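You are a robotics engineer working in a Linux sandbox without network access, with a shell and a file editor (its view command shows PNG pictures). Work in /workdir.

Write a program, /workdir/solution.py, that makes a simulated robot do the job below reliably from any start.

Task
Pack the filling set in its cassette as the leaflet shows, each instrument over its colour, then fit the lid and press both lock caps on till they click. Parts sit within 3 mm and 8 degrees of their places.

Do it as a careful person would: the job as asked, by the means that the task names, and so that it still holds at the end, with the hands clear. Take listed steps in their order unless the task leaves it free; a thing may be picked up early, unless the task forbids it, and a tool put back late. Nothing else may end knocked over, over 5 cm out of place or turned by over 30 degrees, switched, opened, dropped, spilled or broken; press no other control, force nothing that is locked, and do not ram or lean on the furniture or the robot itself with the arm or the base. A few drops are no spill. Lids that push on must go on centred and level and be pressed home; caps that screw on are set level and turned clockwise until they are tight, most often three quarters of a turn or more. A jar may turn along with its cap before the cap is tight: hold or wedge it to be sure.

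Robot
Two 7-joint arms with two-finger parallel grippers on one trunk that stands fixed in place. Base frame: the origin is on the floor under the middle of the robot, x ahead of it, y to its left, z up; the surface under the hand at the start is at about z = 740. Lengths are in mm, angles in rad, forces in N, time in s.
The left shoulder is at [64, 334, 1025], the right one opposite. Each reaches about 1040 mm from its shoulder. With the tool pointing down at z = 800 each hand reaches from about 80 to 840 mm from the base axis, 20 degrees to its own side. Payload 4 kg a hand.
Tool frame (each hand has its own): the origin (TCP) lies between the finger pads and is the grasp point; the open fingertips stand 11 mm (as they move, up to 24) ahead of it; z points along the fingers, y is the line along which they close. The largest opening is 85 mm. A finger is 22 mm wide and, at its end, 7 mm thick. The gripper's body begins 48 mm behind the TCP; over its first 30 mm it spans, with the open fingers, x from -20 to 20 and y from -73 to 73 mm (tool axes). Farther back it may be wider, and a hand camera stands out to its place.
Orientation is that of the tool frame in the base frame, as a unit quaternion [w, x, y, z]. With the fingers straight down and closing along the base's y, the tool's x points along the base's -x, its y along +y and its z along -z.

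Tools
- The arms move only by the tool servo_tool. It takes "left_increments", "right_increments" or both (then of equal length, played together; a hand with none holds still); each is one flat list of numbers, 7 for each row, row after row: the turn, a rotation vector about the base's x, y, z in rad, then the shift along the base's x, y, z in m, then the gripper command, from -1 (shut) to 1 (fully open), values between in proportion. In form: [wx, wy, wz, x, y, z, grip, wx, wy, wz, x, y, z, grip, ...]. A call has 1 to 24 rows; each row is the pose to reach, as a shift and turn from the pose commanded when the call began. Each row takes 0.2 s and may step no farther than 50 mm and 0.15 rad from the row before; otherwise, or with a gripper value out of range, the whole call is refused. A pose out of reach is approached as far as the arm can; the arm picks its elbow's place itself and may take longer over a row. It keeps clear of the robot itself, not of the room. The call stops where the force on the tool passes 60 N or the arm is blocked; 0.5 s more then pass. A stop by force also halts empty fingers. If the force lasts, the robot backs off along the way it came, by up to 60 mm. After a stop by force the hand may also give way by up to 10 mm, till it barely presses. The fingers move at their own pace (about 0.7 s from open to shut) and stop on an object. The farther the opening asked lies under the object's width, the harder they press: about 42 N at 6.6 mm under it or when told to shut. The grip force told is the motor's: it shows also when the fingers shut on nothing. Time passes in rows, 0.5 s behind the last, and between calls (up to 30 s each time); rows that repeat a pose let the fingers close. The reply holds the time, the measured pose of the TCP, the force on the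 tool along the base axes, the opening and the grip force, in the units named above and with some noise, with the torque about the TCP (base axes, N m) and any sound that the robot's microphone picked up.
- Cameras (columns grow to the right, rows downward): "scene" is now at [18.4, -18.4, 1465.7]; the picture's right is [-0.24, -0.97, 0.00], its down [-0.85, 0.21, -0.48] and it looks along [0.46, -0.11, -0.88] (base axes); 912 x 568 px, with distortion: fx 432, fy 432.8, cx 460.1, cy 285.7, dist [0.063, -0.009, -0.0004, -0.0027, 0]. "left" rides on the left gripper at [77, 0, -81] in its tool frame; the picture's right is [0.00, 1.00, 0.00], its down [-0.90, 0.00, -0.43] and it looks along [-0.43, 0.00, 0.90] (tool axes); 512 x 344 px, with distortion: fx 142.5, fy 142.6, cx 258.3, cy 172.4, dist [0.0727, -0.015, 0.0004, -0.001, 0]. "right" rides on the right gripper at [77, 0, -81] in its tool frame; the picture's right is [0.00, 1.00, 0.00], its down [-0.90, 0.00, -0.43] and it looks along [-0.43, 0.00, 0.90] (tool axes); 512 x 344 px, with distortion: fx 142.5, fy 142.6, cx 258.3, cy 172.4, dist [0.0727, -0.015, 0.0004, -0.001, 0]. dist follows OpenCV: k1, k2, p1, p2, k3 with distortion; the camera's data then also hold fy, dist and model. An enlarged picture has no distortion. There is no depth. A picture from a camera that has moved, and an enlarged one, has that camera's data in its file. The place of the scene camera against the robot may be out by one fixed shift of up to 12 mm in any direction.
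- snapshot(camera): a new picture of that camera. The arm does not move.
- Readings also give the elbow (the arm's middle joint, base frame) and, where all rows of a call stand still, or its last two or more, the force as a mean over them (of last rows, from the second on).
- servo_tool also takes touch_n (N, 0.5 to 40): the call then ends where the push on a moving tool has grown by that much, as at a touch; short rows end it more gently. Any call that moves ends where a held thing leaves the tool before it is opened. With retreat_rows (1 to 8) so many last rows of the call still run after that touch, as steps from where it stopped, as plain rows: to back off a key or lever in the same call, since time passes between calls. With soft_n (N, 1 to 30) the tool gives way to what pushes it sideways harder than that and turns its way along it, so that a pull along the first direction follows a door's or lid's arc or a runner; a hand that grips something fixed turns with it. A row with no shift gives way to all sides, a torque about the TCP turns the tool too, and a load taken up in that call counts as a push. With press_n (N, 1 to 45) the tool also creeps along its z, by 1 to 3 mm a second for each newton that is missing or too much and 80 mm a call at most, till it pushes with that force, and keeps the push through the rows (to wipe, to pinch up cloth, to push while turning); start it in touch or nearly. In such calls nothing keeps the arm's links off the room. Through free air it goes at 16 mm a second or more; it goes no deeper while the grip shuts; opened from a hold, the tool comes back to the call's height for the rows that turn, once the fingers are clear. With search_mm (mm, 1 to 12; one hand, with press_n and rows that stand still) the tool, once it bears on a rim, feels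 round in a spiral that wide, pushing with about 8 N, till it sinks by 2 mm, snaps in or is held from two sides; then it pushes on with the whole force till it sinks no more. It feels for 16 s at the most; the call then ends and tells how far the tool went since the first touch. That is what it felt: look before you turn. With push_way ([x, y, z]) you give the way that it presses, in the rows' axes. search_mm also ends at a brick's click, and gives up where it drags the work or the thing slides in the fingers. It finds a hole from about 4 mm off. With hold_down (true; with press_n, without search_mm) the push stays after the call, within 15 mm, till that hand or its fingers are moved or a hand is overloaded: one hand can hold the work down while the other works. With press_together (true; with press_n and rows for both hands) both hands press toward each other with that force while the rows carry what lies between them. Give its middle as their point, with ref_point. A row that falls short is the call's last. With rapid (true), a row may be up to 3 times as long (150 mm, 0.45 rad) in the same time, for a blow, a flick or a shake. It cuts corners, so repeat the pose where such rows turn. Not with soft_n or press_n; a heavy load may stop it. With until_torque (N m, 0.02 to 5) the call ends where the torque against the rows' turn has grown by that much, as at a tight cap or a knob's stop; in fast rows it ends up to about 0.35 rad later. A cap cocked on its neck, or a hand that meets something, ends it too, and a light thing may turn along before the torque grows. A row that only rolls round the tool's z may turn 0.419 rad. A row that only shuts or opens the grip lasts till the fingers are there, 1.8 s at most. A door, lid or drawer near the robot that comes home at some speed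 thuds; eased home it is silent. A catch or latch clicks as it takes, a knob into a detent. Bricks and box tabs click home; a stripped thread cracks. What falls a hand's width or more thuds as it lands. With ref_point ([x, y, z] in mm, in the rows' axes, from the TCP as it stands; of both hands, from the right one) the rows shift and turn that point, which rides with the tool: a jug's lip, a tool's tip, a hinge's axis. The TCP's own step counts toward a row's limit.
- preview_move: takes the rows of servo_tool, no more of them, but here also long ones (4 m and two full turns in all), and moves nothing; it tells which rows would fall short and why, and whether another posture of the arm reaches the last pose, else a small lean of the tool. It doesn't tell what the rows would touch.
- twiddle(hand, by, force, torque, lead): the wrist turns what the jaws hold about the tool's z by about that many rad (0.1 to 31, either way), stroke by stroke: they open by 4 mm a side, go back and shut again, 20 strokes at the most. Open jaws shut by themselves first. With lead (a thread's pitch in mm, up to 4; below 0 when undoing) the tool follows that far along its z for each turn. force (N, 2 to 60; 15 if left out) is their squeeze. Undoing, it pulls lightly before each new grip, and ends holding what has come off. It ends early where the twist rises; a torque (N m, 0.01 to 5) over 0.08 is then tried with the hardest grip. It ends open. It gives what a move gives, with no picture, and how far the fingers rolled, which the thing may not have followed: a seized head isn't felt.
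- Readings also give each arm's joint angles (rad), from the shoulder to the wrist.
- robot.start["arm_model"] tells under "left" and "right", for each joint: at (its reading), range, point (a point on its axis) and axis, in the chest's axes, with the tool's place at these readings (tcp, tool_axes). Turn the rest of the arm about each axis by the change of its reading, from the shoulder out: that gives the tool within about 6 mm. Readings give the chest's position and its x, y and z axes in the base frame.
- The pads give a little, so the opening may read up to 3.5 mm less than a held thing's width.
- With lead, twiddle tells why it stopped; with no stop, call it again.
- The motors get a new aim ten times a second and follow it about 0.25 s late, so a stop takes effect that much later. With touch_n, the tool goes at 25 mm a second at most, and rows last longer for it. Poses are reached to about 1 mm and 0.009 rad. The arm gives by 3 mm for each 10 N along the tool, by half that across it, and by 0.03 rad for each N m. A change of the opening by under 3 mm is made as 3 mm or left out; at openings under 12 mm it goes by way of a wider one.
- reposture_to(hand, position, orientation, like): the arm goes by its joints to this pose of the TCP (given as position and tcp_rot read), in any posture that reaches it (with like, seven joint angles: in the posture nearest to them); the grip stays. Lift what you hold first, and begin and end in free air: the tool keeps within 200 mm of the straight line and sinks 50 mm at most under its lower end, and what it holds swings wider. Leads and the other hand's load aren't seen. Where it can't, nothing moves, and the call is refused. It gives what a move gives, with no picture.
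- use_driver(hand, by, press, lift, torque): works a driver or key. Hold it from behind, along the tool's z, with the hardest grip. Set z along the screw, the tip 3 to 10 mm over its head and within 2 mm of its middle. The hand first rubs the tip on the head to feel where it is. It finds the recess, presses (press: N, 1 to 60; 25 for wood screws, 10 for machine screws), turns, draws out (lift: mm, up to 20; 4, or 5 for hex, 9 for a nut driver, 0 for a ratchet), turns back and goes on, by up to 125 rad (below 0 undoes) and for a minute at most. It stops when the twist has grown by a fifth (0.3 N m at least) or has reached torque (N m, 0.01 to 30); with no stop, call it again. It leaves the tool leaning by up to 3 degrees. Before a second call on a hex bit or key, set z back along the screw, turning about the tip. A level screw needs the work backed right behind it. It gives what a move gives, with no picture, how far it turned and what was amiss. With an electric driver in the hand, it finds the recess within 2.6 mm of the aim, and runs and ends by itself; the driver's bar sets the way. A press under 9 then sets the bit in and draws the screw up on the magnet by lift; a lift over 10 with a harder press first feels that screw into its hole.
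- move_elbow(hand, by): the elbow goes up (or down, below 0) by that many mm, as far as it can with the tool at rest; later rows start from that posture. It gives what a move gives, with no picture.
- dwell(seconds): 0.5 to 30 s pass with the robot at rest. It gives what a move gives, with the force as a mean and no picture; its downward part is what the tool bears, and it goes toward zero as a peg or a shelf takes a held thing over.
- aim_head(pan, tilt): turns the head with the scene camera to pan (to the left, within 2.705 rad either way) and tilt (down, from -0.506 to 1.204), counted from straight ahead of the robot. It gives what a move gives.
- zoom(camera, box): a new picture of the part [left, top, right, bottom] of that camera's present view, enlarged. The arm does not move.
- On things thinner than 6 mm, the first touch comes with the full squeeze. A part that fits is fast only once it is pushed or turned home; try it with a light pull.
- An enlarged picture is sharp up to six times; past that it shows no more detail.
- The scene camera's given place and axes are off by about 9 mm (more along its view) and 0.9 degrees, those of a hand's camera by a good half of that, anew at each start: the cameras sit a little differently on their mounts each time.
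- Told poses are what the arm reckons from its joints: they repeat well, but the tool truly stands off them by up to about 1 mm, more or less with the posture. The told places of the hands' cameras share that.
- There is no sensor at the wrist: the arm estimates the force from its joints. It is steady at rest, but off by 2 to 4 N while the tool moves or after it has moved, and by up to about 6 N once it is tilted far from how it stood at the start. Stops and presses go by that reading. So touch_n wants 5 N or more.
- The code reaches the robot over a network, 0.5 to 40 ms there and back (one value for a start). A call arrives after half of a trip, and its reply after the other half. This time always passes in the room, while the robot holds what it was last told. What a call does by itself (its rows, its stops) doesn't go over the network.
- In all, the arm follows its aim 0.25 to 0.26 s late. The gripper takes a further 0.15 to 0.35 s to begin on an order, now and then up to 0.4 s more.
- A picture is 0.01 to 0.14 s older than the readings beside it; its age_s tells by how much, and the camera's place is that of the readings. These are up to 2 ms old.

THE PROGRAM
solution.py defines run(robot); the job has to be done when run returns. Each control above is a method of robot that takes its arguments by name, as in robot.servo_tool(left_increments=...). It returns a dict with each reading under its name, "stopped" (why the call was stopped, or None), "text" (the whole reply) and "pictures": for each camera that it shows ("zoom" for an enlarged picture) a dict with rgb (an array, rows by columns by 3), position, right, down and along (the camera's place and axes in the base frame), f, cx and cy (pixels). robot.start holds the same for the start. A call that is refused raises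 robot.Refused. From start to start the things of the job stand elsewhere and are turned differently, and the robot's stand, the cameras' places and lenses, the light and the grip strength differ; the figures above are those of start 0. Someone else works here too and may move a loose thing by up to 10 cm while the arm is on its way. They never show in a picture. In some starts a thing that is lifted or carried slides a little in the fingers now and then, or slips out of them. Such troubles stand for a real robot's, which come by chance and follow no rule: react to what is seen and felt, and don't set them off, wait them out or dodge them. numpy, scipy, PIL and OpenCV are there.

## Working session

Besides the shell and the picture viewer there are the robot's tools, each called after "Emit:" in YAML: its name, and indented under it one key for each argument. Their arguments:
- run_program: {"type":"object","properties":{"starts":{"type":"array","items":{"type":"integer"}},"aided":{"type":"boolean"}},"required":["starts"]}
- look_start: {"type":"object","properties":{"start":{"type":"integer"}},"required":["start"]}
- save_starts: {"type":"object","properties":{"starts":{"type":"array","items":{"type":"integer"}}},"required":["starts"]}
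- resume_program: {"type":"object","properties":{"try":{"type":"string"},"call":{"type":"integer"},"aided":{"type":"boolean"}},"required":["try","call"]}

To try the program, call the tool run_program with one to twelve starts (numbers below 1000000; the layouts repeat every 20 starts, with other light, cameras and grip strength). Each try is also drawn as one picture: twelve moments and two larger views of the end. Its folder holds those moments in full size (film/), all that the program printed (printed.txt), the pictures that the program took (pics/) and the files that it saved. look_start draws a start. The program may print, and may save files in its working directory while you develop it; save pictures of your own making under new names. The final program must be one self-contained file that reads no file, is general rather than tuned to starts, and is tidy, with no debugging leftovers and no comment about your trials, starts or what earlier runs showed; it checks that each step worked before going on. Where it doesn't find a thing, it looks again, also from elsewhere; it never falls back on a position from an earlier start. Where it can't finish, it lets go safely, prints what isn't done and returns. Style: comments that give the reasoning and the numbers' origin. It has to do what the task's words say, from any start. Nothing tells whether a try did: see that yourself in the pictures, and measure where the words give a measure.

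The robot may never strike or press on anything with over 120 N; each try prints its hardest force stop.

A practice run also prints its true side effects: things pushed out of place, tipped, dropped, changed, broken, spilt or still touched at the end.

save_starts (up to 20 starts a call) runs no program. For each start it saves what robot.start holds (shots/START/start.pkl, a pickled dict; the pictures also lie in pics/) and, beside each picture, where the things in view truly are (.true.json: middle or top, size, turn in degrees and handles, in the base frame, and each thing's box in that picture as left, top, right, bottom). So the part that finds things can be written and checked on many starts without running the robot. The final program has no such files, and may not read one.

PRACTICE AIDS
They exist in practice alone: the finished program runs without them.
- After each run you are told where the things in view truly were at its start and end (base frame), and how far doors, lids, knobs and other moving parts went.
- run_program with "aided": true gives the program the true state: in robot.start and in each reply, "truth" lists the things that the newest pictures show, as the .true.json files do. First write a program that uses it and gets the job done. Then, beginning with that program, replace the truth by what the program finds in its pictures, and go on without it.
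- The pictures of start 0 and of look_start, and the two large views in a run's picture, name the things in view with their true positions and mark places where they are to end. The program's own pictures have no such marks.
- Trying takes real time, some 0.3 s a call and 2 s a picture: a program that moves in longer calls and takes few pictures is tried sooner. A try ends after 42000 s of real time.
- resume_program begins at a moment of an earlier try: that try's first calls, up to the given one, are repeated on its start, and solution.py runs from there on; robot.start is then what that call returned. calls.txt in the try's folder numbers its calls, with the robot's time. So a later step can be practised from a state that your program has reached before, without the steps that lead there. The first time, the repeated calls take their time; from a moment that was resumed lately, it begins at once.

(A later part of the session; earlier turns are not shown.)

```bash
cd /workdir && cat src/4_arm.py src/5_plan.py
```

```text
# ---------------------------------------------------------------- moving

UPPER_ARM, FOREARM = 420.0, 314.0  # from the arm model
WALL, LINK = 585.0, 65.0  # how far out the side walls stand, and the radius of the links
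SIDE_ROOM = WALL - LINK - 30  # for the joints' middles
PARKED, OTHER_SIDE = 370.0, 185.0  # how far out an idle arm waits, and how far toward it the other may work
CLEAR = 60.0  # above everything on the board, the lid's handle on the closed cassette included


class Arm:
    """One arm with its gripper and camera."""

    def __init__(self, robot, side):
        self.robot, self.side = robot, side
        self.outward = 1 if side == "left" else -1
        self.frame = SAME  # the base frame serves till the cassette is found
        self.mount, self.cast = np.zeros(6), np.ones(3)  # the camera's errors
        self.read(robot.start)
        self.aim, self.asked = self.pose, 85.0  # the commanded pose and opening
        model = robot.start["arm_model"][side]
        self.shoulder = np.add(robot.start["chest position"], [*model["point"][0][:2], 0])
        self.sense = -np.sign(np.dot(model["axis"][6], model["tool_axes"][2]))
        self.lens = robot.start["pictures"][side]
        self.camera = CAMERA.copy()
        self.camera[:3, :3] = self.pose[:3, :3].T @ np.c_[self.lens["right"], self.lens["down"], self.lens["along"]]

    def read(self, reply):
        w, x, y, z = reply[self.side + "_tcp_rot"]
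        in_base = shift(reply[self.side + "_position"])
        in_base[:3, :3] = Rotation.from_quat([x, y, z, w]).as_matrix()
        self.pose = inverse(self.frame) @ in_base
        self.elbow = apply(inverse(self.frame), reply[self.side + "_elbow"])
        self.opening = reply[self.side + "_width"]
        self.joints = reply[self.side + "_joint angles"]

    def adopt(self, cassette):
        """Count poses from this newly measured pose of the cassette."""
        self.frame, back = self.frame @ cassette, inverse(cassette)
        self.pose, self.aim, self.shoulder = back @ self.pose, back @ self.aim, apply(back, self.shoulder)

    def to_wrist(self, pose):
        return apply(pose, WRIST) - self.shoulder

    def easy_heading(self, pose):
        """The heading at which the last joint is in the middle of its range, with the elbow on top."""
        x, y, _ = self.to_wrist(pose)
        return np.degrees(np.arctan2(y, x)) + 180

    def twist(self, pose):
        return wrapped(heading(pose) - self.easy_heading(pose))

    def effort(self, pose):
        """How awkward a pose is: about 1 for each joint that is well toward its limit, infinite beyond.

        The limits follow from the links' lengths and the joints' ranges in the arm model, less a margin.
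        """
        wrist = self.to_wrist(pose)
        reach, raised = np.linalg.norm(wrist), np.linalg.norm(wrist + CLEAR * Z)
        across = -self.outward * (self.easy_heading(pose) - 180)  # beyond 65 the arm has to dodge the chest
        if reach < 275 or max(reach, raised) > 724 or not -85 < across < 65 or abs(self.twist(pose)) > 145:
            return np.inf
        # The elbow can be anywhere on a circle round the line from the shoulder to the wrist.
        centre = wrist * (UPPER_ARM ** 2 - FOREARM ** 2 + reach ** 2) / (2 * reach ** 2)
        side = np.cross(Z, wrist) * np.sqrt((UPPER_ARM ** 2 - centre @ centre) / (wrist[:2] @ wrist[:2]))
        top = np.cross(wrist, side) / reach
        forearm = wrist - centre - top
        bend = angle(forearm, pose[:3, 2])  # the sixth joint: singular at 0, at its end at 117
        x, y, _ = np.cross(forearm, pose[:3, 2]) @ pose[:3, :3]
        roll = np.degrees(np.arctan2(x, -y))  # the last joint, at its end at 175
        # The robot lets the elbow stray outward from the top, and farther to spare the last joint.
        stray = np.radians(50 if -self.outward * roll > 100 else 20)
        elbow = centre + top * np.cos(stray) + self.outward * side * np.sin(stray)
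        out = self.outward * np.r_[(self.shoulder + [elbow, wrist])[:, 1], pose[1, 3]]
        if not 18 < bend < 110 or abs(roll) > 150 or out.max() > SIDE_ROOM or out.min() < -OTHER_SIDE:
            return np.inf
        return ((reach - 500) / 220) ** 6 + (roll / 125) ** 6 + ((bend - 64) / 45) ** 6 + (max(across, 0) / 58) ** 4

    def within_reach(self, pose, spare=0.0):
        """The pose, slid level toward or away from the shoulder till the arm is at ease."""
        wrist = self.to_wrist(pose)
        out = np.linalg.norm(wrist[:2])
        nearest = max(290, 200 + 0.65 * wrist[2])  # any nearer the upper arm stands upright, and may flip
        wanted = np.clip(out, nearest + spare, np.sqrt(705 ** 2 - wrist[2] ** 2) - spare)  # straight, it spans 734
        return shift(*(wrist[:2] * (wanted / out - 1)), 0) @ pose

    def over(self, point, height, about):
        """The upright tool at that height and heading, with its camera nearly above a point."""
        return shift(*point[:2], height) @ turn(Z, about) @ DOWN @ shift(-57, 0, 0)

    def path(self, start, target, step, turn_step):
        """Poses along the straight way, turning the way that keeps the last joint in its range."""
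        first, last = (self.easy_heading(pose) + self.twist(pose) for pose in (start, target))
        if start is self.aim:
            wound = self.easy_heading(start) + self.sense * np.degrees(self.joints[6])
            first = wound + wrapped(first - wound)
        upright = turn(Z, -first) @ start
        lean = rotation_between(upright, turn(Z, -last) @ target)
        count = int(max(distance(start, target) / step, (abs(last - first) + np.linalg.norm(lean)) / turn_step)) + 1
        poses = []
        for share in np.arange(1, count + 1) / count:
            poses.append(turn(Z, first + share * (last - first)) @ turn(lean, share) @ upright)
            poses[-1][:3, 3] = (start + share * (target - start))[:3, 3]
        return poses

    def rows(self, poses):
        to_base, grip = self.frame[:3, :3], np.clip(self.asked / 42.5 - 1, -1, 1)
        rows, turned = [], np.zeros(3)
        for pose in poses:
            # The robot goes from one rotation vector straight to the next, so they mustn't wrap at half a turn.
            turned, before = rotation_between(self.aim, pose), turned
            if np.linalg.norm(turned - before) > 180:
                turned *= 1 - 360 / np.linalg.norm(turned)
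            rows += [*to_base @ np.radians(turned), *to_base @ (pose - self.aim)[:3, 3] / 1000, grip]
        return {self.side + "_increments": np.array(rows).tolist()}

    def can_reach(self, targets):
        """Ask the robot whether it could go to these poses one after the other."""
        poses = [self.aim]
        for target in targets:
            poses += self.path(poses[-1], target, 300, 60)
        return "fall short" not in self.robot.preview_move(**self.rows(poses[1:]))["text"]

    def play(self, poses, **options):
        """Send one call, and keep track of the pose that the robot takes as commanded."""
        reply = self.robot.servo_tool(**self.rows(poses), **options)
        self.read(reply)
        start, self.aim = self.aim, poses[-1]
        way = (self.aim - start)[:3, 3]
        if "row's line" in reply["text"] and way.any():  # after a touch: the nearest point on the way
            self.aim = shift(way * ((self.pose - self.aim)[:3, 3] @ way) / (way @ way)) @ self.aim
        elif reply["stopped"] or "press_n" in options:
            self.aim = self.pose
        return reply

    def move(self, target, opening=None, step=45.0, **options):
        """Go straight to a pose; tells whether the tool got there."""
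        self.asked = self.asked if opening is None else opening
        poses = self.path(self.aim, target, step, 8) + [target] * 2  # a row may turn by 8.6; the last two settle
        for begin in range(0, len(poses), 24):
            if self.play(poses[begin:begin + 24], **options)["stopped"]:
                return False
        error = np.r_[(self.pose - target)[:3, 3], rotation_between(target, self.pose)]
        if np.linalg.norm(error) > 3:
            self.aim = self.pose
            return False
        # The joints' steps leave 0.25 mm of scatter, so only a share of an error is taken as lasting.
        self.aim = nudged(self.aim, 0.3 * error)
        return True

    def travel(self, target, opening=None):
        """A long move through free air, in stages, so that the elbow can't stray as far as a side wall."""
        self.asked = self.asked if opening is None else opening
        poses = self.path(self.aim, target, 45, 8)
        while True:
            sideways = np.cross(Z, self.to_wrist(self.pose))  # an elbow 95 out that way is some 20 degrees off the top
            if abs((self.elbow - self.shoulder) @ sideways) > 95 * np.linalg.norm(sideways):
                self.read(self.robot.move_elbow(hand=self.side, by=200))
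            # A row that shifts and leans the tool can carry the wrist, and the elbow with it, about 60 outward.
            stage = int(np.clip((WALL - LINK - self.outward * self.elbow[1]) / 60, 1, 8))
            if len(poses) <= stage:
                return self.move(target)
            if self.play(poses[:stage])["stopped"]:
                return False
            poses = poses[stage:]

    def at_ease(self, y):
        """A high pose in the middle of the reach."""
        place = shift(self.shoulder[0] + 410, y, 200)
        return place @ turn(Z, self.easy_heading(place @ DOWN)) @ DOWN

    def unwind(self):
        """Take the posture that the planner counts on: the elbow on top, and no joint wound up."""
        ready = self.at_ease(self.outward * 260)
        in_base = self.frame @ ready
        x, y, z, w = Rotation.from_matrix(in_base[:3, :3]).as_quat()
        self.read(self.robot.reposture_to(hand=self.side, position=in_base[:3, 3].tolist(), orientation=[w, x, y, z],
                                          like=[0, 0.4, 0, 1.6, 0, 1.2, 0]))
        self.aim = self.pose

    def park(self):
        """Get out of the other arm's way."""
        if self.joints[1] < 0:  # the upper arm has flipped over backward
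            self.travel(self.at_ease(self.outward * 260))
            self.unwind()
        self.travel(self.at_ease(self.outward * PARKED), 0)

    def grip(self, opening):
        self.asked = opening
        self.play([self.aim])

    def feel_down(self, target, beyond, step=2.0):
        """Lower the tool to a pose and at most that far beyond; tells how high above it the tool bore.

        The arm gives by up to 3 mm for each 10 N, and its pose is read far more finely than its force. So
        a touch shows as a lag, and steps of 2 mm keep the push under about 12 N.
        """
        for height in np.arange(-beyond, max((self.aim - target)[2, 3] - 1, 1 - beyond), step)[::-1]:
            stopped = self.play([shift(0, 0, height) @ target])["stopped"]
            if stopped or (self.pose - self.aim)[2, 3] > 1.2:
                break
        return (self.pose - target)[2, 3]

    def look(self, points, margin=0.0):
        """An enlarged picture that holds these points with a margin around them."""
        size = np.array(self.lens["rgb"].shape[1::-1])
        around = (np.reshape(points, (-1, 1, 3)) + box((-margin, margin), (-margin, margin), [0])).reshape(-1, 3)
        local = apply(inverse(self.pose @ nudged(self.camera, self.mount)), around)
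        flat = np.clip(local[:, :2] / np.maximum(local[:, 2:], 1), -1.5, 1.5)
        squared = np.sum(flat ** 2, axis=1, keepdims=True)
        k1, k2 = self.lens["dist"][:2]
        pixels = flat * (1 + k1 * squared + k2 * squared ** 2) * self.lens["f"] + [self.lens["cx"], self.lens["cy"]]
        # More than four times only blurs the edges; less than 1.4 times only adds the gripper and the room.
        half = size / 2 * np.clip((np.ptp(pixels, axis=0) / size).max(), 1 / 4, 1 / 1.4)
        middle = np.clip((pixels.min(axis=0) + pixels.max(axis=0)) / 2, half, size - half)
        corners = np.r_[middle - half, middle + half].round().astype(int).tolist()
        picture = self.robot.zoom(camera=self.side, box=corners)["pictures"]["zoom"]
        return View(picture, self.frame, self.pose, self.opening, self.mount, self.cast)


# ---------------------------------------------------------------- planning

MARGIN, RELEASE = 7.0, 3.5  # how much wider than a part the fingers open to take it, and to let it go
Plan = namedtuple("Plan", "arm hold source target")  # source and target are poses of the part


def lifted(tool, part=None, pose=None):
    """The tool, raised till it and the part that it holds in that pose clear everything."""
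    corners = apply(tool, gripper(0).corners)
    if part:
        corners = np.vstack([corners, apply(pose, part.shape.corners)])
    return shift(0, 0, max(CLEAR - corners[:, 2].min(), 0)) @ tool


def backed(tool):
    """The tool drawn back along its axis, with the fingers off the part."""
    return tool @ shift(0, 0, -28)


def way_out(part, pose, things):
    """The shortest slide that brings a part out from under the cassette's tabs, if it lies there."""
    def covered(slide):
        return clearance(part.shape, slide @ pose, [(UNDER_TABS, SAME)]) < 3

    if over_cassette(pose[:2, 3]) or not covered(SAME):
        return SAME
    slides = (shift(*step, 3) for step in sorted(grid((-40, 41), (-40, 41), 5), key=np.linalg.norm))
    return max((slide for slide in slides if not covered(slide)),
               key=lambda slide: min(clearance(part.shape, slide @ pose, things), 2))


class Stop:
    """A pose of a part, and what it costs each arm to work there with each hold.

    The cost is that of the best of the part's spins, and the pose with that spin is kept beside it.
    """

    def __init__(self, part, pose, arms, things, final=False):
        self.cost, self.poses = np.full((len(arms), len(part.holds)), np.inf), {}
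        for spin, (h, hold) in itertools.product(part.spins, enumerate(part.holds)):
            spun = pose @ turn(Z, spin)
            tool = spun @ hold.tool
            # The tool may lean by 53, but less at the seat, since the arm's error grows with it; the pads by 37.
            if angle(tool[:3, 2], -Z) > (36 if final else 53) or abs(tool[2, 1]) > 0.6:
                continue
            costs = np.array([arm.effort(tool) for arm in arms]) + angle(tool[:3, 2], -Z) / 10 + hold.penalty
            costs += 0 if hold.firm else np.inf if final else 4
            if np.any(costs < self.cost[:, h]):
                shut, narrow, wide = (clearance(gripper(hold.width + more), tool, things)
                                      for more in (0, RELEASE, MARGIN))
                # A finger that brushes a wall as it lets go does no harm; one that comes to fetch must be free.
                if min(shut, narrow + 1.5 * final) < 0.3:
                    continue
                costs += max(2.5 - min(shut, narrow if final else max(wide, 0)), 0) ** 2
                for a in np.flatnonzero(costs < self.cost[:, h]):
                    self.cost[a, h], self.poses[a, h] = costs[a], spun


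def free_poses(part, things):
    """Poses on the board with room for the part and the fingers round it: for each turn, a few well apart."""
    places, things = grid(*BOARD.T, 10), [(thing, pose) for thing, pose in things if thing is not FURNITURE]
    taken = KDTree(np.vstack([apply(pose, thing.points)[:, :2] for thing, pose in things]))
    for rest, about in itertools.product(part.rests[:2], range(0, 360, 30)):
        alike = len(part.spins) if rest is SAME else 1  # the turns that this one stands for
        if about >= 360 / alike:
            continue
        pose = turn(Z, about) @ rest
        outline = places[:, None] + apply(pose, part.shape.points[::len(part.shape.points) // 40])[:, :2]
        room = taken.query(outline)[0].min(axis=1)
        free = np.all((outline > BOARD[0] + 5) & (outline < BOARD[1] - 5), axis=(1, 2))
        free &= ~over_cassette(places) & (room > 8)
        # Room counts till a whole finger fits into it; after that, the nearer place is the better one.
        merit = np.minimum(room, 45) - np.linalg.norm(places - part.pose[:2, 3], axis=1) / 20
        chosen = []
        for place in places[free][np.argsort(-merit[free])]:
            if (len(chosen) < 2 + alike and all(np.linalg.norm(place - other) > 120 for other in chosen)
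                    and clearance(part.shape, shift(*place, 0) @ pose, things) > 4):
                chosen.append(place)
                yield shift(*place, 0) @ pose


def plans(part, arms, extra, things):
    """Ways to bring a part to its seat, or a step nearer to it, the best first; extra is a cost for each arm.

    Where no one hold suits both ends, the part is set down on the board, turned or stood up, once or twice.
    """
    source, seat = Stop(part, part.pose, arms, things), Stop(part, part.seat, arms, things, final=True)
    source.cost += np.reshape(extra, (-1, 1))

    def cheapest_first(onward, limit):
        choices = [(source.cost[key] + stop.cost[key] + rest, key, stop)
                   for stop, rest in onward.items() for key in source.poses.keys() & stop.poses.keys()]
        return [Plan(arms[a], part.holds[h], source.poses[a, h], stop.poses[a, h])
                for cost, (a, h), stop in sorted(choices, key=lambda choice: choice[0]) if cost < limit]

    # How high a part lies in the cassette is hard to see, so from there it had better go by way of the board.
    # The lid is too large for that, and the card would fall over.
    regrasp, direct = 15.0, 30.0 * (over_cassette(part.pose[:2, 3]) and part.shape is not LID)
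    yield from cheapest_first({seat: direct}, np.inf if part.shape is CARD else regrasp)
    if part.shape is not CARD:
        poses = [*free_poses(part, things), *([] if part.home is None else [part.home])]
        stops, onward = [Stop(part, pose, arms, things) for pose in poses], {seat: 0.0}
        for _ in range(2):
            onward = {stop: regrasp + min(np.min(stop.cost + then.cost) + rest for then, rest in onward.items())
                      for stop in stops} | {seat: 0.0}
        yield from cheapest_first(onward | {seat: direct}, np.inf)
```

```bash
cd /workdir && cat src/6_job.py
```

```text
# ---------------------------------------------------------------- the job

STATIONS = [np.array([-70, y, 0.0]) for y in (70, 250, -70, -250)]  # the views from these cover the bench
# Places to try round a seat, along and across the part, the nearest first. The rims leave about 0.8 mm either
# way, so no place between them is missed; the four farthest corners are left out.
NUDGES = sorted(itertools.product((0, 1.2, -1.2, 2.4, -2.4), (0, 1.1, -1.1, 2.2, -2.2)), key=np.linalg.norm)[:-4]


class Unfinished(Exception):
    """The job can't go on."""


class Job:
    def __init__(self, robot):
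        self.arms = [Arm(robot, side) for side in ("left", "right")]
        self.arm = None  # the one that is at work; the other is parked
        self.contents, self.lid, self.caps = filling_set()
        self.parts = [*self.contents, self.lid, *self.caps]
        self.fixtures = [(FURNITURE, SAME), (CASSETTE, SAME), (RIMS, SAME)]
        self.begun = False  # till then nothing can lie in the cassette

    def others(self, part):
        known = [other for other in self.parts if other is not part and other.pose is not None]
        return self.fixtures + [(other.shape, other.pose) for other in known]

    def use(self, arm):
        if self.arm not in (None, arm):
            self.arm.park()
        self.arm = arm
        return arm

    # ------------------------------------------------------------ getting to know the bench

    def find_frame(self):
        """Find the cassette roughly: the hands start high enough to see the whole table."""
        guess = shift(560, 0, 740 - TABLE)  # the middle of the arms' reach, and the table's told height
        for step in (0, 1, -1):
            for arm in self.arms:
                if step:
                    arm.travel(arm.within_reach(arm.over([500 + 80 * step, arm.outward * 200], 1000, 180)))
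                seen = find_cassette(arm.look(guess[:3, 3], 200), guess, 300, 20)
                if seen is not None:
                    for each in self.arms:
                        each.adopt(shift(seen[:3, 3]) @ turn(Z, yaw(seen)))
                        each.unwind()
                        each.park()
                    return
        raise Unfinished("the cassette is not to be seen")

    def calibrate(self, arm):
        """Feel the height of the empty cassette's floor, then view the cassette from several sides."""
        floor = shift(-40, 0, FLOOR + fingertip(0)) @ turn(Z, arm.easy_heading(DOWN)) @ DOWN
        arm.travel(lifted(floor), 0)
        arm.move(shift(0, 0, 24) @ floor)
        arm.adopt(shift(0, 0, arm.feel_down(floor, 24)))
        arm.move(lifted(arm.aim))
        views = []
        for height in (130, 170):
            # Turning on one spot would not tell a twist of the camera from a twist of the cassette.
            for twist, x, y, rise in ((-110, -50, 50, 0), (-35, 30, -50, 40), (35, 30, 50, 0), (110, -50, -50, 40)):
                arm.travel(arm.within_reach(arm.over([x, y], height + rise, arm.easy_heading(DOWN) + twist)))
                views.append(arm.look([0, 0, 0], 100))
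            result = calibrate(views)
            if result:
                arm.mount, arm.cast = result[0], colour_cast(views)
                return arm.adopt(result[1])
        raise Unfinished(f"the {arm.side} hand's camera can't make out the cassette")

    def inspect(self, point, span=None):
        """Two views of a place, wide ones or of that span round it.

        They lie apart on a slant, which gives depth to edges of any direction.
        """
        near = self.arms[int(point[1] < 0)]
        arm = self.use(near if self.arm is None or abs(point[1]) > 60 else self.arm)
        height = 200 if span is None else 80 + span
        about = 180 + arm.outward * (90 if abs(point[1]) > 280 else -90)  # near a wall the wrist keeps inward
        middle = arm.within_reach(arm.over(point, height, about), 45)
        area = box((-200, 190), (-130, 130), [0]) if span is None else box((-span, span), (-span, span), [0])
        views = []
        for step in (-0.15 * height, 0.15 * height):
            arm.travel(shift(step, step * arm.outward, 0) @ middle)
            views.append(arm.look(point + area))
        return views

    def close_up(self, part, pose):
        return self.inspect(part.middle(pose), part.shape.radius + 25)

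    def surfaces(self, places):
        """These places, sorted by the heights at which a part may lie there."""
        board = np.all((places > BOARD[0]) & (places < BOARD[1]), axis=1)
        cassette = over_cassette(places)
        tops = [RIM + 3] if self.lid.packed else [FLOOR, 7, 20]  # the lid, or the floor, rims and instruments
        return ([(0, places[board & ~cassette]), (TABLE, places[~board])]
                + [(top, places[cassette]) for top in tops if self.begun])

    def candidates(self, part, point, views):
        places = grid(BENCH[:, 0], np.clip([point[1] - 170, point[1] + 170], *BENCH[:, 1]))
        return spot(part, views, self.others(part), self.surfaces(places))

    def scrutinised(self, part, doubtful):
        """The best fit near a doubtful one, in pictures from close by."""
        x, y, _ = part.middle(doubtful.pose)
        surfaces = self.surfaces(grid((x - 25, x + 25), (y - 25, y + 25)))
        views = self.close_up(part, doubtful.pose)
        return best_of(spot(replace(part, pose=doubtful.pose), views, self.others(part), surfaces))

    def find(self, part, seen=()):
        """Look for a part in views that were taken before, then where it was last, then all over the bench."""
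        last = part.middle(part.seat if part.pose is None else part.pose) * [1, 1, 0]
        tour = [last, *sorted(STATIONS, key=lambda station: np.linalg.norm(station - last))]
        best = Fit(FAIR, None)
        for point, views in itertools.chain(seen, ((point, self.inspect(point)) for point in tour)):
            for fit, doubt in zip(self.candidates(part, point, views), DOUBTS):
                if best.agreement < GOOD and fit.agreement > best.agreement - doubt:
                    best = best_of([best, fit if fit.agreement > GOOD else self.scrutinised(part, fit)])
            if best.agreement >= GOOD:
                break
        if best.pose is None:
            raise Unfinished(f"the {part.name} is not to be seen")
        part.pose = part.levelled(best.pose)

    def survey(self):
        """Calibrate both cameras and find every part.

        The unmistakable ones come first, so that their edges can't be taken for the others.
        """
        self.find_frame()
        seen = []
        for arm, points in zip(self.arms, (STATIONS[:2], STATIONS[2:])):
            self.calibrate(self.use(arm))
            seen += [(point, self.inspect(point)) for point in points]
        order = sorted(self.parts, key=lambda part: (part.colour == "grey", -part.shape.radius))
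        for part in order:
            fit = best_of(fit for point, views in seen for fit in self.candidates(part, point, views))
            if fit.agreement > GOOD:
                part.pose = part.levelled(fit.pose)
                if part.stand:
                    part.home = part.pose
                    self.fixtures.append((part.stand, part.home))
        for part in order:
            if part.pose is None:
                self.find(part, seen[::-1])
        self.begun = True

    # ------------------------------------------------------------ handling a part

    def choose(self, part):
        """The best plan that the robot says it can carry out."""
        extra = [0.7 * (arm is not self.arm) for arm in self.arms]  # change hands only for a clear gain
        for plan in itertools.islice(plans(part, self.arms, extra, self.others(part)), 30):
            source, target = plan.source @ plan.hold.tool, plan.target @ plan.hold.tool
            if self.use(plan.arm).can_reach([lifted(backed(source)), source, lifted(target, part, plan.target),
                                             target, lifted(backed(target))]):
                return plan
        raise Unfinished(f"the {part.name} can't be gripped where it lies")

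    def sight(self, part, pose):
        """The part as it shows from where the arm stands, if it is near that pose."""
        span = max(6, part.shape.radius / 2.5)  # a long part also fits fairly well when slid along itself
        fit = follow(part.shape, pose, self.arm.look(apply(pose, part.shape.corners), 12), self.others(part), span)
        return part.unspun(fit.pose, pose) if fit.agreement > FAIR else None

    def holding(self, hold):
        """The pads give by up to 3.5 mm. An opening wider than the part means that something else is caught too."""
        return -min(4, hold.width / 2) < self.arm.opening - hold.width < 1.5

    def let_go(self, opening):
        self.arm.grip(opening)
        self.arm.move(backed(self.arm.aim), step=15)
        self.arm.move(lifted(self.arm.aim))

    def take(self, part, plan):
        """Grip the part if two looks on the way down show it lying still; returns its pose, or else None."""
        arm, hold, pose = self.arm, plan.hold, plan.source
        roomy = clearance(gripper(hold.width + MARGIN), pose @ hold.tool, self.others(part) + [(part.shape, pose)]) > 1
        opening = hold.width + (MARGIN if roomy else RELEASE)
        arrived = arm.travel(lifted(backed(pose @ hold.tool)), opening)
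        for tolerance in (6, 2.5):  # how far a look may differ from the one before, if nothing has moved
            pose, before = self.sight(part, pose) if arrived else None, pose
            if pose is None or part.apart(pose, before)[0] > tolerance:
                arm.move(lifted(arm.aim))
                return None
            tool = pose @ hold.tool
            arrived = arm.move(backed(tool) if tolerance == 6 else tool, step=10, touch_n=10)
        if arrived:
            arm.grip(0)
            slide = way_out(part, pose, self.others(part))
            if self.holding(hold) and (slide is SAME or arm.move(slide @ tool, step=5, touch_n=10)):
                return slide @ pose
        self.let_go(opening)
        return None

    def refit(self, part, hold, target):
        """Measure the cassette and the held part in one picture; returns the hold as it truly is, or else None.

        The cassette has some play, the arm's error varies with its posture, and the board may have been moved.
        """
        shape, pose = (LID, self.lid.seat) if self.lid.packed else (CASSETTE, SAME)
        held = self.arm.pose @ inverse(hold.tool)
        view = self.arm.look(np.vstack([box((-95, 95), (-95, 95), [pose[2, 3]]), apply(held, part.shape.corners)]), 5)
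        hold = as_held(part, hold, view)
        if part is self.lid:  # it hides the cassette
            return hold
        others = [(other.shape, other.pose) for other in self.parts if other.packed and other.shape is not shape]
        for span, arms in ((4, [self.arm]), (100, self.arms)):
            fit = follow(shape, pose, view, others + [(part.shape, held)], span)
            if fit.agreement > GOOD:
                for arm in arms:
                    arm.adopt(fit.pose @ inverse(pose))
                return hold if self.arm.move(lifted(target @ hold.tool, part, target)) else None
        return None

    def lower(self, part, hold, target):
        """Carry the part to a pose and feel it into place; tells whether it is down."""
        arm = self.arm
        arm.move(lifted(arm.aim, part, arm.aim @ inverse(hold.tool)), step=20)
        if not (self.holding(hold) and arm.travel(lifted(target @ hold.tool, part, target))):
            return False
        if part.apart(target, part.seat)[0] > 1:
            return self.set_down(hold, target, np.inf)  # anywhere else, it is down where it touches
        hold = self.refit(part, hold, target)
        if hold is None:
            return False
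        return self.slot_in(hold, target) if part.shape is CARD else self.set_down(hold, target, part.leeway)

    def set_down(self, hold, target, leeway):
        """Feel for the place where the part goes down to within that leeway, and ease the push there."""
        arm = self.arm
        for along, across in NUDGES:
            tool = target @ shift(along, across, 0) @ hold.tool
            arm.move(shift(0, 0, 14) @ tool, step=10, touch_n=10)  # just above the pins, teeth and rims
            if not self.holding(hold):
                return False
            height = arm.feel_down(tool, 4)
            if height < leeway:
                arm.move(shift(0, 0, height - 0.3) @ tool)
                return True
            arm.move(shift(0, 0, max(height + 4, 14)) @ tool)
        return False

    def slot_in(self, hold, target):
        """Feel the card in between its rails and end posts, which are 8 high and leave it 0.4 mm all round.

        Tilted, its lower corner finds the gap between the rails while both ends are clear of the posts.
        Then that corner is pushed against its post, and the other end swings down just inside the other.
        """
        arm, tilted = self.arm, shift(0, 0, 6.8) @ turn(Y, -7) @ hold.tool
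        # It's tried in steps of half the play: first every other place, then those in between.
        for across in (0, 0.6, -0.6, 1.2, -1.2, 1.8, -1.8, 0.3, -0.3, 0.9, -0.9, 1.5, -1.5, 2.2, -2.2):
            arm.move(target @ shift(4, across, 6) @ tilted, step=10, touch_n=10)
            if not self.holding(hold):
                return False
            if arm.feel_down(target @ shift(4, across, 0) @ tilted, 0, 1.5) > 1.5:  # on a rail it stands 3 higher
                continue
            for along in (-1.2, -3):
                arm.move(target @ shift(along, across, 0) @ tilted, step=2)
                if arm.feel_down(target @ shift(along, across, 0) @ hold.tool, 0) < 4:
                    arm.move(target @ shift(along + 1.2, across, 0) @ hold.tool)
                    return True
            arm.move(shift(0, 0, 8) @ arm.aim)
        return False

    def seated(self, part):
        """Within two thirds of the 3 mm and 8 degrees allowed."""
        off, turned = part.apart(part.pose, part.seat)
        return off < 2 and turned < 5.5

    def pack(self, part):
        """Move the part till it is seen in its seat. After any mishap it is looked for afresh."""
        sure = True
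        for _ in range(10):
            if not sure:
                self.find(part)
            if self.seated(part):
                part.packed = True
                return
            plan = self.choose(part)
            # If this hold fails, another one is to be favoured next time.
            part.holds = [hold._replace(penalty=hold.penalty + 2 * (hold is plan.hold)) for hold in part.holds]
            source, sure = self.take(part, plan), False
            if source is None:
                continue
            down = self.lower(part, plan.hold, plan.target)
            if not down and self.holding(plan.hold):
                self.lower(part, plan.hold, source)  # back, for a fresh grip
            part.pose = self.arm.pose @ inverse(plan.hold.tool)
            self.let_go(plan.hold.width + RELEASE)
            seen = self.sight(part, plan.target) if down else None
            if seen is not None:
                part.pose, sure = part.levelled(seen), True
        raise Unfinished(f"the {part.name} won't go into its place")

    def check_contents(self):
        """Before the lid hides them: are all parts still where they were put? A doubt gets a closer look."""
        def in_place(part, views):
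            fit = refine(part.shape, part.seat, views, self.others(part), slack=3)
            return fit.agreement > FAIR and part.apart(fit.pose, part.seat)[0] < 2.5

        wide = self.inspect(np.zeros(3))
        for part in self.contents:
            if not (in_place(part, wide) or in_place(part, self.close_up(part, part.seat))):
                part.packed = False
                self.find(part)
                self.pack(part)

    def press(self, cap):
        """Press a cap home with the shut fingertips: in their grip it would slide before it clicks."""
        top = cap.seat @ shift(0, 0, CAP.corners[:, 2].max() + fingertip(0))
        arm = self.use(self.arms[int(top[1, 3] < 0)])
        tool = top @ turn(Z, arm.easy_heading(top @ DOWN)) @ DOWN
        arm.travel(lifted(tool), 0)
        arm.move(shift(0, 0, 8) @ tool)
        arm.feel_down(tool, 6)
        for _ in range(25):  # stretched out, the arm gives by as much as 8 mm for 10 N
            reply = arm.play([shift(0, 0, -2) @ arm.aim])
            clicked = "snap" in reply["text"] or "click" in reply["text"]
            firm = reply["stopped"] or reply[arm.side + "_wrist_force"][2] > 50  # no push fit needs over 45 N
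            if clicked or firm:
                break
        arm.move(shift(0, 0, 4) @ tool, step=5)
        # A cap that stays silent under the full force may have been home already: then it is felt 2 mm down.
        home = clicked or (firm and abs(arm.feel_down(tool, 6) + 2.2) < 0.6)
        arm.move(lifted(tool))
        return home

    def lock(self, cap):
        for _ in range(3):
            self.pack(cap)
            cap.packed = self.press(cap)
            if cap.packed:
                return
            self.find(cap)
        raise Unfinished("a lock cap won't click")

    def work(self):
        """The leaflet's steps in their order."""
        self.survey()
        for part in self.contents:
            self.pack(part)
        self.check_contents()
        self.pack(self.lid)
        for cap in self.caps:
            self.lock(cap)

    def withdraw(self):
        """Set down whatever the fingers still hold, and take the hand out of the way."""
        arm = self.arm
        if arm.asked == 0 and arm.opening > 1:
            arm.feel_down(arm.aim, arm.aim[2, 3])
            self.let_go(arm.opening + RELEASE)
        arm.move(lifted(arm.aim))
        arm.park()


def run(robot):
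    job = Job(robot)
    try:
        job.work()
    except (Unfinished, robot.Refused) as trouble:
        print("Stopped:", trouble)
    if job.arm:
        job.withdraw()
    missing = [part.name for part in job.parts if not part.packed]
    print("Not done: " + ", ".join(missing) if missing else "The set is packed and locked.")
```

```bash
cd /workdir && cat dev/harness.py && cat dev/t_plan.py && cat dev/lib.py && cat dev/summary.sh && ls dev
```

```text
# ---- development logging only
import pickle as _pk, time as _time
np.set_printoptions(precision=2, suppress=True, linewidth=250)
_L = open('log.txt', 'w', buffering=1); _S = dict(n=0, truth=[], clock=0, calls=0, job=None, tag='', t0=_time.time())
def _log(*a): print(f"[{_S['calls']:4d} {_S['clock']:6.1f}]", *a, file=_L)
def _fmt(p): return 'None' if p is None else f"({p[0,3]:.1f},{p[1,3]:.1f},{p[2,3]:.1f}|{yaw(p):.1f} t{angle(p[:3,2],Z):.0f})"
def _true(part):
    key = part.colour + ' handled' if 'instr' in part.name else part.name
    C = _S.get('C', np.zeros(3))
    return [(np.round(np.array(t['centre']) - C).astype(int).tolist(), t['yaw'], t['tilt']) for t in _S['truth'] if key in t['name']]
class _Robot:
    def __init__(s, r):
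        s._r = r; s.start = r.start; s.Refused = r.Refused
        for t in r.start.get('truth') or []:
            if 'cassette' in t['name']: _S['C'] = np.array(t['centre']) * [1, 1, 0] + [0, 0, 750]
    def __getattr__(s, k):
        f = getattr(s._r, k)
        def g(**kw):
            key = [x for x in kw if x.endswith('_increments')]
            if k == 'servo_tool' and _S.get('drop') is not None:
                rows = np.reshape(kw[key[0]], (-1, 7)).copy()
                if _S['drop'] < len(rows):
                    n = _S.pop('drop'); rows = np.vstack([rows, rows[-1:], rows[-1:]])[:n + 3]
                    rows[n:, 6] = min(1, (_S['job'].arm.opening + 14) / 42.5 - 1)
                    f(**{key[0]: rows.ravel().tolist()}); o = f(**{key[0]: [0, 0, 0, 0, 0, 0, -1]}); _S['calls'] += 2
                    o['stopped'] = 'dropped'; _S['reply'] = o; _log('DROP'); return o
                _S['drop'] -= len(rows)
            o = f(**kw); _S['calls'] += 1; _S['clock'] = o.get('clock', _S['clock'])
            if k == 'zoom': _S['truth'] = o.get('truth') or []; _S['pic'] = o['pictures']['zoom']
            else:
                _S['reply'] = o
                extra = [l for l in o['text'].split('\n') if not l.startswith(('left', 'right', 'chest', 'head', 'clock', 'stops so', 'hardest')) or 'short' in l]
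                if (extra or o.get('stopped')) and 'every row' not in o['text']: _log('   !', k, o.get('stopped'), str(extra)[:230])
            return o
        return g
def _wrap(cls, name, after):
    f = getattr(cls, name) if cls else globals()[name]
    def g(*a, **k):
        if cls is Job: _S['job'] = a[0]; _S['tag'] = name + ('_' + a[1].name.split()[0] if len(a) > 1 and isinstance(a[1], Part) else '')
        r = f(*a, **k); after(r, *a, **k); return r
    setattr(cls, name, g) if cls else globals().__setitem__(name, g)
def _look(v, arm, *a):
    _S['n'] += 1; j = _S['job']
    _pk.dump(dict(pic=_S['pic'], frame=arm.frame, T=arm.pose, width=arm.opening, mount=arm.mount, cast=arm.cast, hand=arm.side, truth=_S['truth'], C=_S.get('C'),
                  poses=[p.pose for p in j.parts], packed=[p.packed for p in j.parts], fixtures=[f[1] for f in j.fixtures]), open(f"{_S['n']:03d}_{_S['tag']}.pkl", 'wb'))
_wrap(Arm, 'look', _look)
_wrap(Arm, 'feel_down', lambda r, arm, t, *a: _log(f'   feel {r:.2f} off', (arm.pose - t)[:2, 3], 'lag', round((arm.pose - arm.aim)[2, 3], 2), 'F', _S['reply'][arm.side + '_wrist_force'], 'w', arm.opening))
_wrap(Arm, 'move', lambda r, arm, t, *a, **k: r or _log('   MOVE FAILED', (arm.pose - t)[:3, 3], rotation_between(t, arm.pose), arm.joints))
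_wrap(Arm, 'grip', lambda r, arm, o: _log('   grip', o, arm.opening, _S['reply'][arm.side + '_grip_force']))
_wrap(None, 'follow', lambda r, shape, pose, *a, **k: _log(f"   follow #{_S['n']} {r.agreement:.2f}", _fmt(pose), '->', _fmt(r.pose)))
_wrap(None, 'spot', lambda r, part, *a: best_of(r).agreement < .33 or _log(f"   spot #{_S['n']} {part.name}", [f'{f.agreement:.2f}' + _fmt(f.pose) for f in r[:2]]))
_wrap(Job, 'calibrate', lambda r, j, arm: _log('cal', arm.side, arm.mount, arm.frame[:3, 3] - _S.get('C', 0), round(yaw(arm.frame), 2)))
_wrap(Job, 'survey', lambda r, j: _log('survey', [(p.name[:4], _fmt(p.pose)) for p in j.parts], f"{_time.time()-_S['t0']:.0f}s"))
_wrap(Job, 'inspect', lambda r, j, p, *a: _log('inspect', p, a, j.arm.side))
_wrap(Job, 'find', lambda r, j, p, *a: _log('FIND', p.name, _fmt(p.pose), _true(p)))
_wrap(Job, 'choose', lambda r, j, p: _log('plan', p.name, r.arm.side, _fmt(r.source), _fmt(r.target), 'w', r.hold.width, 'lean', round(angle((r.source @ r.hold.tool)[:3, 2], -Z)), round(angle((r.target @ r.hold.tool)[:3, 2], -Z))))
_wrap(Job, 'sight', lambda r, j, p, pose: _log('     true', _true(p)) if _S['truth'] else None)
_wrap(Job, 'refit', lambda r, j, p, h, t: _log('     held', _fmt(j.arm.pose @ inverse(h.tool)), p.middle(j.arm.pose @ inverse(h.tool)).round(1), j.arm.opening, _true(p)))
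def _held(r, part, hold, view):
    e = view.tool @ inverse(hold.tool); R = np.kron(np.eye(2), view.tool[:3, :3]); a = view.tool @ inverse(r.tool)
    d = lambda q: np.round(np.r_[part.middle(q) - part.middle(e), rotation_between(e, part.unspun(q, e))] @ R, 1).tolist()
    fa = refine(part.shape, a, [view], (), BETWEEN_PADS @ R.T / 10); fb = refine(part.shape, e, [view], (), np.diag([5, 1, 5, 2, 10, 2.]) @ R.T, 3)
    _log(f'     inhand {fa.agreement:.2f}', d(a), f'slid {fb.agreement:.2f}', d(fb.pose)); _S['hold'] = hold
_wrap(None, 'as_held', _held)
_wrap(Job, 'take', lambda r, j, p, pl: r is not None or _log('TAKE FAILED', p.name))
_wrap(Job, 'lower', lambda r, j, p, *a: r or _log('LOWER FAILED', p.name, j.arm.opening))
_wrap(Job, 'pack', lambda r, j, p: _log('packed', p.name, _fmt(p.pose)))
_wrap(Job, 'check_contents', lambda r, j: _log('checked'))
_wrap(Job, 'press', lambda r, j, p: _log('pressed', r))
_lower, _pack, _choose, _init, _survey = Job.lower, Job.pack, Job.choose, Job.__init__, Job.survey
_rng = np.random.default_rng(_SEED if _SEED else None); _dropped = set()
def _l(j, part, hold, target):
    if any(w in part.name for w in _DROP) and id(part) not in _dropped:
        _dropped.add(id(part)); a = j.arm
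        _S['drop'] = int(_rng.integers(2, 6 + len(a.path(lifted(a.aim), lifted(target @ hold.tool), 45, 8))))
    r = _lower(j, part, hold, target); _S.pop('drop', None); return r
def _p(j, part):
    if _STATE and part.packed: return
    try: _pack(j, part)
    except Unfinished as e:
        if not _DROP: raise
        _log('UNFINISHED', e, _true(part)); _S['lost'] = _S.get('lost', 0) + 1
        if 'rack' in part.name or _S['lost'] > 2: raise
_AF = 'outward side frame mount cast pose aim asked shoulder sense lens camera elbow opening joints'.split()
def _c(j, part):
    _pk.dump(dict(calls=_S['calls'], C=_S.get('C'), arms=[{k: ({**a.lens, 'rgb': a.lens['rgb'] * 0} if k == 'lens' else getattr(a, k)) for k in _AF} for a in j.arms], arm=j.arms.index(j.arm),
                  parts=[(p.pose, p.home, p.packed) for p in j.parts]), open(f"state_{_S['calls']}.pkl", 'wb'))
    return _choose(j, part)
def _i(j, robot):
    if not _STATE: return _init(j, robot)
    import zlib, base64
    st = _pk.loads(zlib.decompress(base64.b64decode(_STATE))); _S.update(calls=st['calls'], C=st['C'], job=j)
    j.arms = [Arm.__new__(Arm) for _ in st['arms']]
    for a, d in zip(j.arms, st['arms']): a.__dict__.update({'cast': np.ones(3)}, **d, robot=robot)
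    j.arm = j.arms[st['arm']]; j.contents, j.lid, j.caps = filling_set(); j.parts = [*j.contents, j.lid, *j.caps]; j.begun = True
    j.fixtures = [(FURNITURE, SAME), (CASSETTE, SAME), (RIMS, SAME)]
    for p, (p.pose, p.home, p.packed) in zip(j.parts, st['parts']):
        if p.home is not None: j.fixtures.append((p.stand, p.home))
Job.lower, Job.pack, Job.choose, Job.__init__ = _l, _p, _c, _i
if _STATE:
    Job.survey = lambda j: None; _check = Job.check_contents; Job.check_contents = lambda j: j.lid.packed or _check(j)
_run = run
def run(robot):
    _run(_Robot(robot)); _log('end', f"{_time.time()-_S['t0']:.0f}s")
exec(open('/workdir/dev/lib.py').read())
import json,sys
class R: pass
def scene(s):
    L={}
    for c in ['scene','left','right']:
        for t in json.load(open(f'shots/{s}/pics/000_{c}.true.json'))['things']: L[t['name'],tuple(t['centre'])]=t
    L=list(L.values()); r=R(); r.start=pickle.load(open(f'shots/{s}/start.pkl','rb'))
    C=np.array([t for t in L if 'cassette' in t['name']][0]['centre'])*[1,1,0]+[0,0,750]
    j=newjob(); j.arms=[Arm(r,h) for h in('left','right')]; j.C=C
    for a in j.arms: a.adopt(shift(C))
    for p in j.parts:
        key=p.colour+' handled' if 'instr' in p.name else p.name
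        t=[t for t in L if key in t['name']][0]; L.remove(t); P=np.array(t['centre'])-C
        if 'instr' in p.name: p.pose=shift(P[0],-242,13)@turn(Z,-90)
        elif p.name=='pot' and t['tilt']>10: p.pose=shift(P)@turn(Z,0 if s==14 else 180)@turn(Y,t['tilt'])@shift(0,0,-14 if t['tilt']<80 else -12)
        else: p.pose=p.levelled(shift(P[0],P[1],0)@turn(Z,t['yaw']+(0 if p.name=='card' or 'holder' in p.name else 90)))
        if p.stand: j.fixtures.append((p.stand,p.pose)); p.home=p.pose
    return j
def chain(j,p,quiet=False):
    out=[]; last=None
    for k in range(4):
        things=j.others(p)
        pl=next(plans(p,j.arms,[0,0],things),None)
        if pl is None: out.append(p.name+' NONE'); break
        a,b=pl.source@pl.hold.tool,pl.target@pl.hold.tool; seat=distance(pl.target,p.seat)<.1
        g=[min(clearance(gripper(pl.hold.width+m),T,things),9) for T,m in((a,MARGIN),(b,RELEASE))]
        h=[i for i,x in enumerate(p.holds) if x is pl.hold][0]
        txt=(f" l{angle(a[:3,2],-Z):.0f}/{angle(b[:3,2],-Z):.0f}" if angle(a[:3,2],-Z)+angle(b[:3,2],-Z)>1 else '')+(f" g{g[0]:.1f}/{g[1]:.1f}" if g[0]<2 else '')+(f' p{pl.hold.penalty:.0f}' if pl.hold.penalty else '')+('' if seat else f' w{pl.hold.width}->{fmt(pl.target)}')
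        if txt or not quiet or k: out.append(f"{p.name[:4]}:{pl.arm.side[0]}"+txt)
        p.pose=p.levelled(pl.target)
        if seat: break
    p.pose=p.seat
    return out
if __name__=='__main__':
  for s in (map(int,sys.argv[1:]) if sys.argv[1:] else range(20)):
    j=scene(s); t0=time.time()
    print(s,j.C[:2],'|'.join(x for p in j.parts for x in chain(j,p,True)),f'{time.time()-t0:.0f}s',flush=True)
import glob,pickle,os,time,sys
from collections import defaultdict
exec(''.join(open(f).read() for f in sorted(glob.glob('/workdir/src/[0-9]_*.py'))))
np.set_printoptions(precision=2,suppress=True,linewidth=200)
@lru_cache(None)
def castof(d,hand):
    V=[load(f,np.ones(3)) for f in sorted(glob.glob(d+'/*calibrate.pkl'))]; V=[v for v in V if v.hand==hand]
    return colour_cast(V) if V else np.ones(3)
def load(f,cast=None):
    if '*' in f: f=glob.glob(f)[0]
    p=pickle.load(open(f,'rb'))
    v=View(p['pic'],p['frame'],p['T'],p['width'],p['mount'],cast if cast is not None else p['cast'] if 'cast' in p else castof(os.path.dirname(f),p['hand'])); v.truth=p.get('truth'); v.hand=p.get('hand'); v.name=f.split('start')[-1][:-4]; v.p=p
    return v
def fmt(p): return 'None' if p is None else f"({p[0,3]:.1f},{p[1,3]:.1f},{p[2,3]:.1f}|{yaw(p):.0f} t{angle(p[:3,2],Z):.0f})"
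def newjob():
    j=Job.__new__(Job); j.contents,j.lid,j.caps=filling_set(); j.parts=[*j.contents,j.lid,*j.caps]; j.fixtures=[(FURNITURE,SAME),(CASSETTE,SAME),(RIMS,SAME)]; j.begun=False; return j
def jobat(v):
    j=newjob()
    for p,q,k in zip(j.parts,v.p['poses'],v.p['packed']): p.pose,p.packed=q,k
    for f in v.p['fixtures'][3:]: j.fixtures.append((CRADLE if f[2,3]>3 else CARD_STAND,f))
    return j
def trueof(part,views):
    key=part.colour+' handled' if 'instr' in part.name else part.name; out={}
    for v in views:
        for t in v.truth:
            if key in t['name']: out[tuple(t['centre'])]=(np.array(t['centre'])-v.p['C'],t['yaw'],t['tilt'])
    return list(out.values())
def draw(v,items,k=2,im=None):
    if im is None: im=cv2.resize(v.rgb,None,fx=k,fy=k,interpolation=cv2.INTER_CUBIC); im=(255*(im/255.)**.75).astype(np.uint8)
    for shape,pose,*col in items:
        i=shape.seen_from(apply(inverse(pose),v.eye)); P=apply(pose,shape.points[i]); T=shape.tangents[i]@pose[:3,:3].T*shape.lengths[i,None]*.25
        for a,b in zip(v.project(P-T),v.project(P+T)):
            if max(abs(a).max(),abs(b).max())<3000: cv2.line(im,tuple(((a+.5)*k*16-8).astype(int).tolist()),tuple(((b+.5)*k*16-8).astype(int).tolist()),col[0] if col else (255,0,0),1,cv2.LINE_AA,4)
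    cv2.putText(im,v.name,(3,14),0,0.5,(255,255,0),1)
    return im
def crop(v,items,point,mm=30,out=240,label=''):
    k=out/(2*mm*v.scale(point)); im=draw(v,items,k); c=((v.project(point)+.5)*k).astype(int)
    im=cv2.copyMakeBorder(im,out,out,out,out,cv2.BORDER_CONSTANT); c=np.clip(c,-out//2,np.array(im.shape[1::-1])-out*5//2+out)+out
    im=im[c[1]-out//2:c[1]+out//2,c[0]-out//2:c[0]+out//2].copy(); cv2.putText(im,label or v.name,(3,14),0,0.45,(255,255,0),1); return im
def sheet(ims,out,cols):
    H=max(i.shape[0] for i in ims);W=max(i.shape[1] for i in ims)
    rows=(len(ims)+cols-1)//cols; M=np.zeros((H*rows,W*cols,3),np.uint8)
    for k,i in enumerate(ims): M[k//cols*H:k//cols*H+i.shape[0],k%cols*W:k%cols*W+i.shape[1]]=i
    cv2.imwrite(out,M[...,::-1])
#!/bin/bash
# one line per notable event
for d in "$@"; do echo "== $d $(tail -1 $d/log.txt | cut -c1-40) feels: $(awk '/ plan /{if(n)printf "%s%d ",nm,n; nm=substr($0,index($0,"plan")+5,2); n=0} / feel /{if(nm!="")n++} END{printf "%s%d",nm,n}' $d/log.txt)"
grep -E "FAIL|FIND|UNFIN|pressed False|   ! " $d/log.txt | grep -v "heard: snap" | cut -c1-${W:-150} | head -${N:-8}; done
aided.py
aided2.py
ba.pkl
ba5.pkl
base.py
cal010.pkl
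cal11.py
cal5.py
collect.py
exp_base.py
feels.py
harness.py
lib.py
meas.py
mont.py
slid.py
slides.py
story.sh
summary.sh
t2.py
t3.py
t_a.py
t_cal.py
t_card.py
t_find.py
t_free.py
t_hand.py
t_hue.py
t_moved.py
t_overlay.py
t_plan.py
t_pot.py
t_pot2.py
t_refit.py
t_survey.py
x_elbow.py
x_lock.py
x_prev.py
x_stop.py
x_teeth.py
x_tip.py
```

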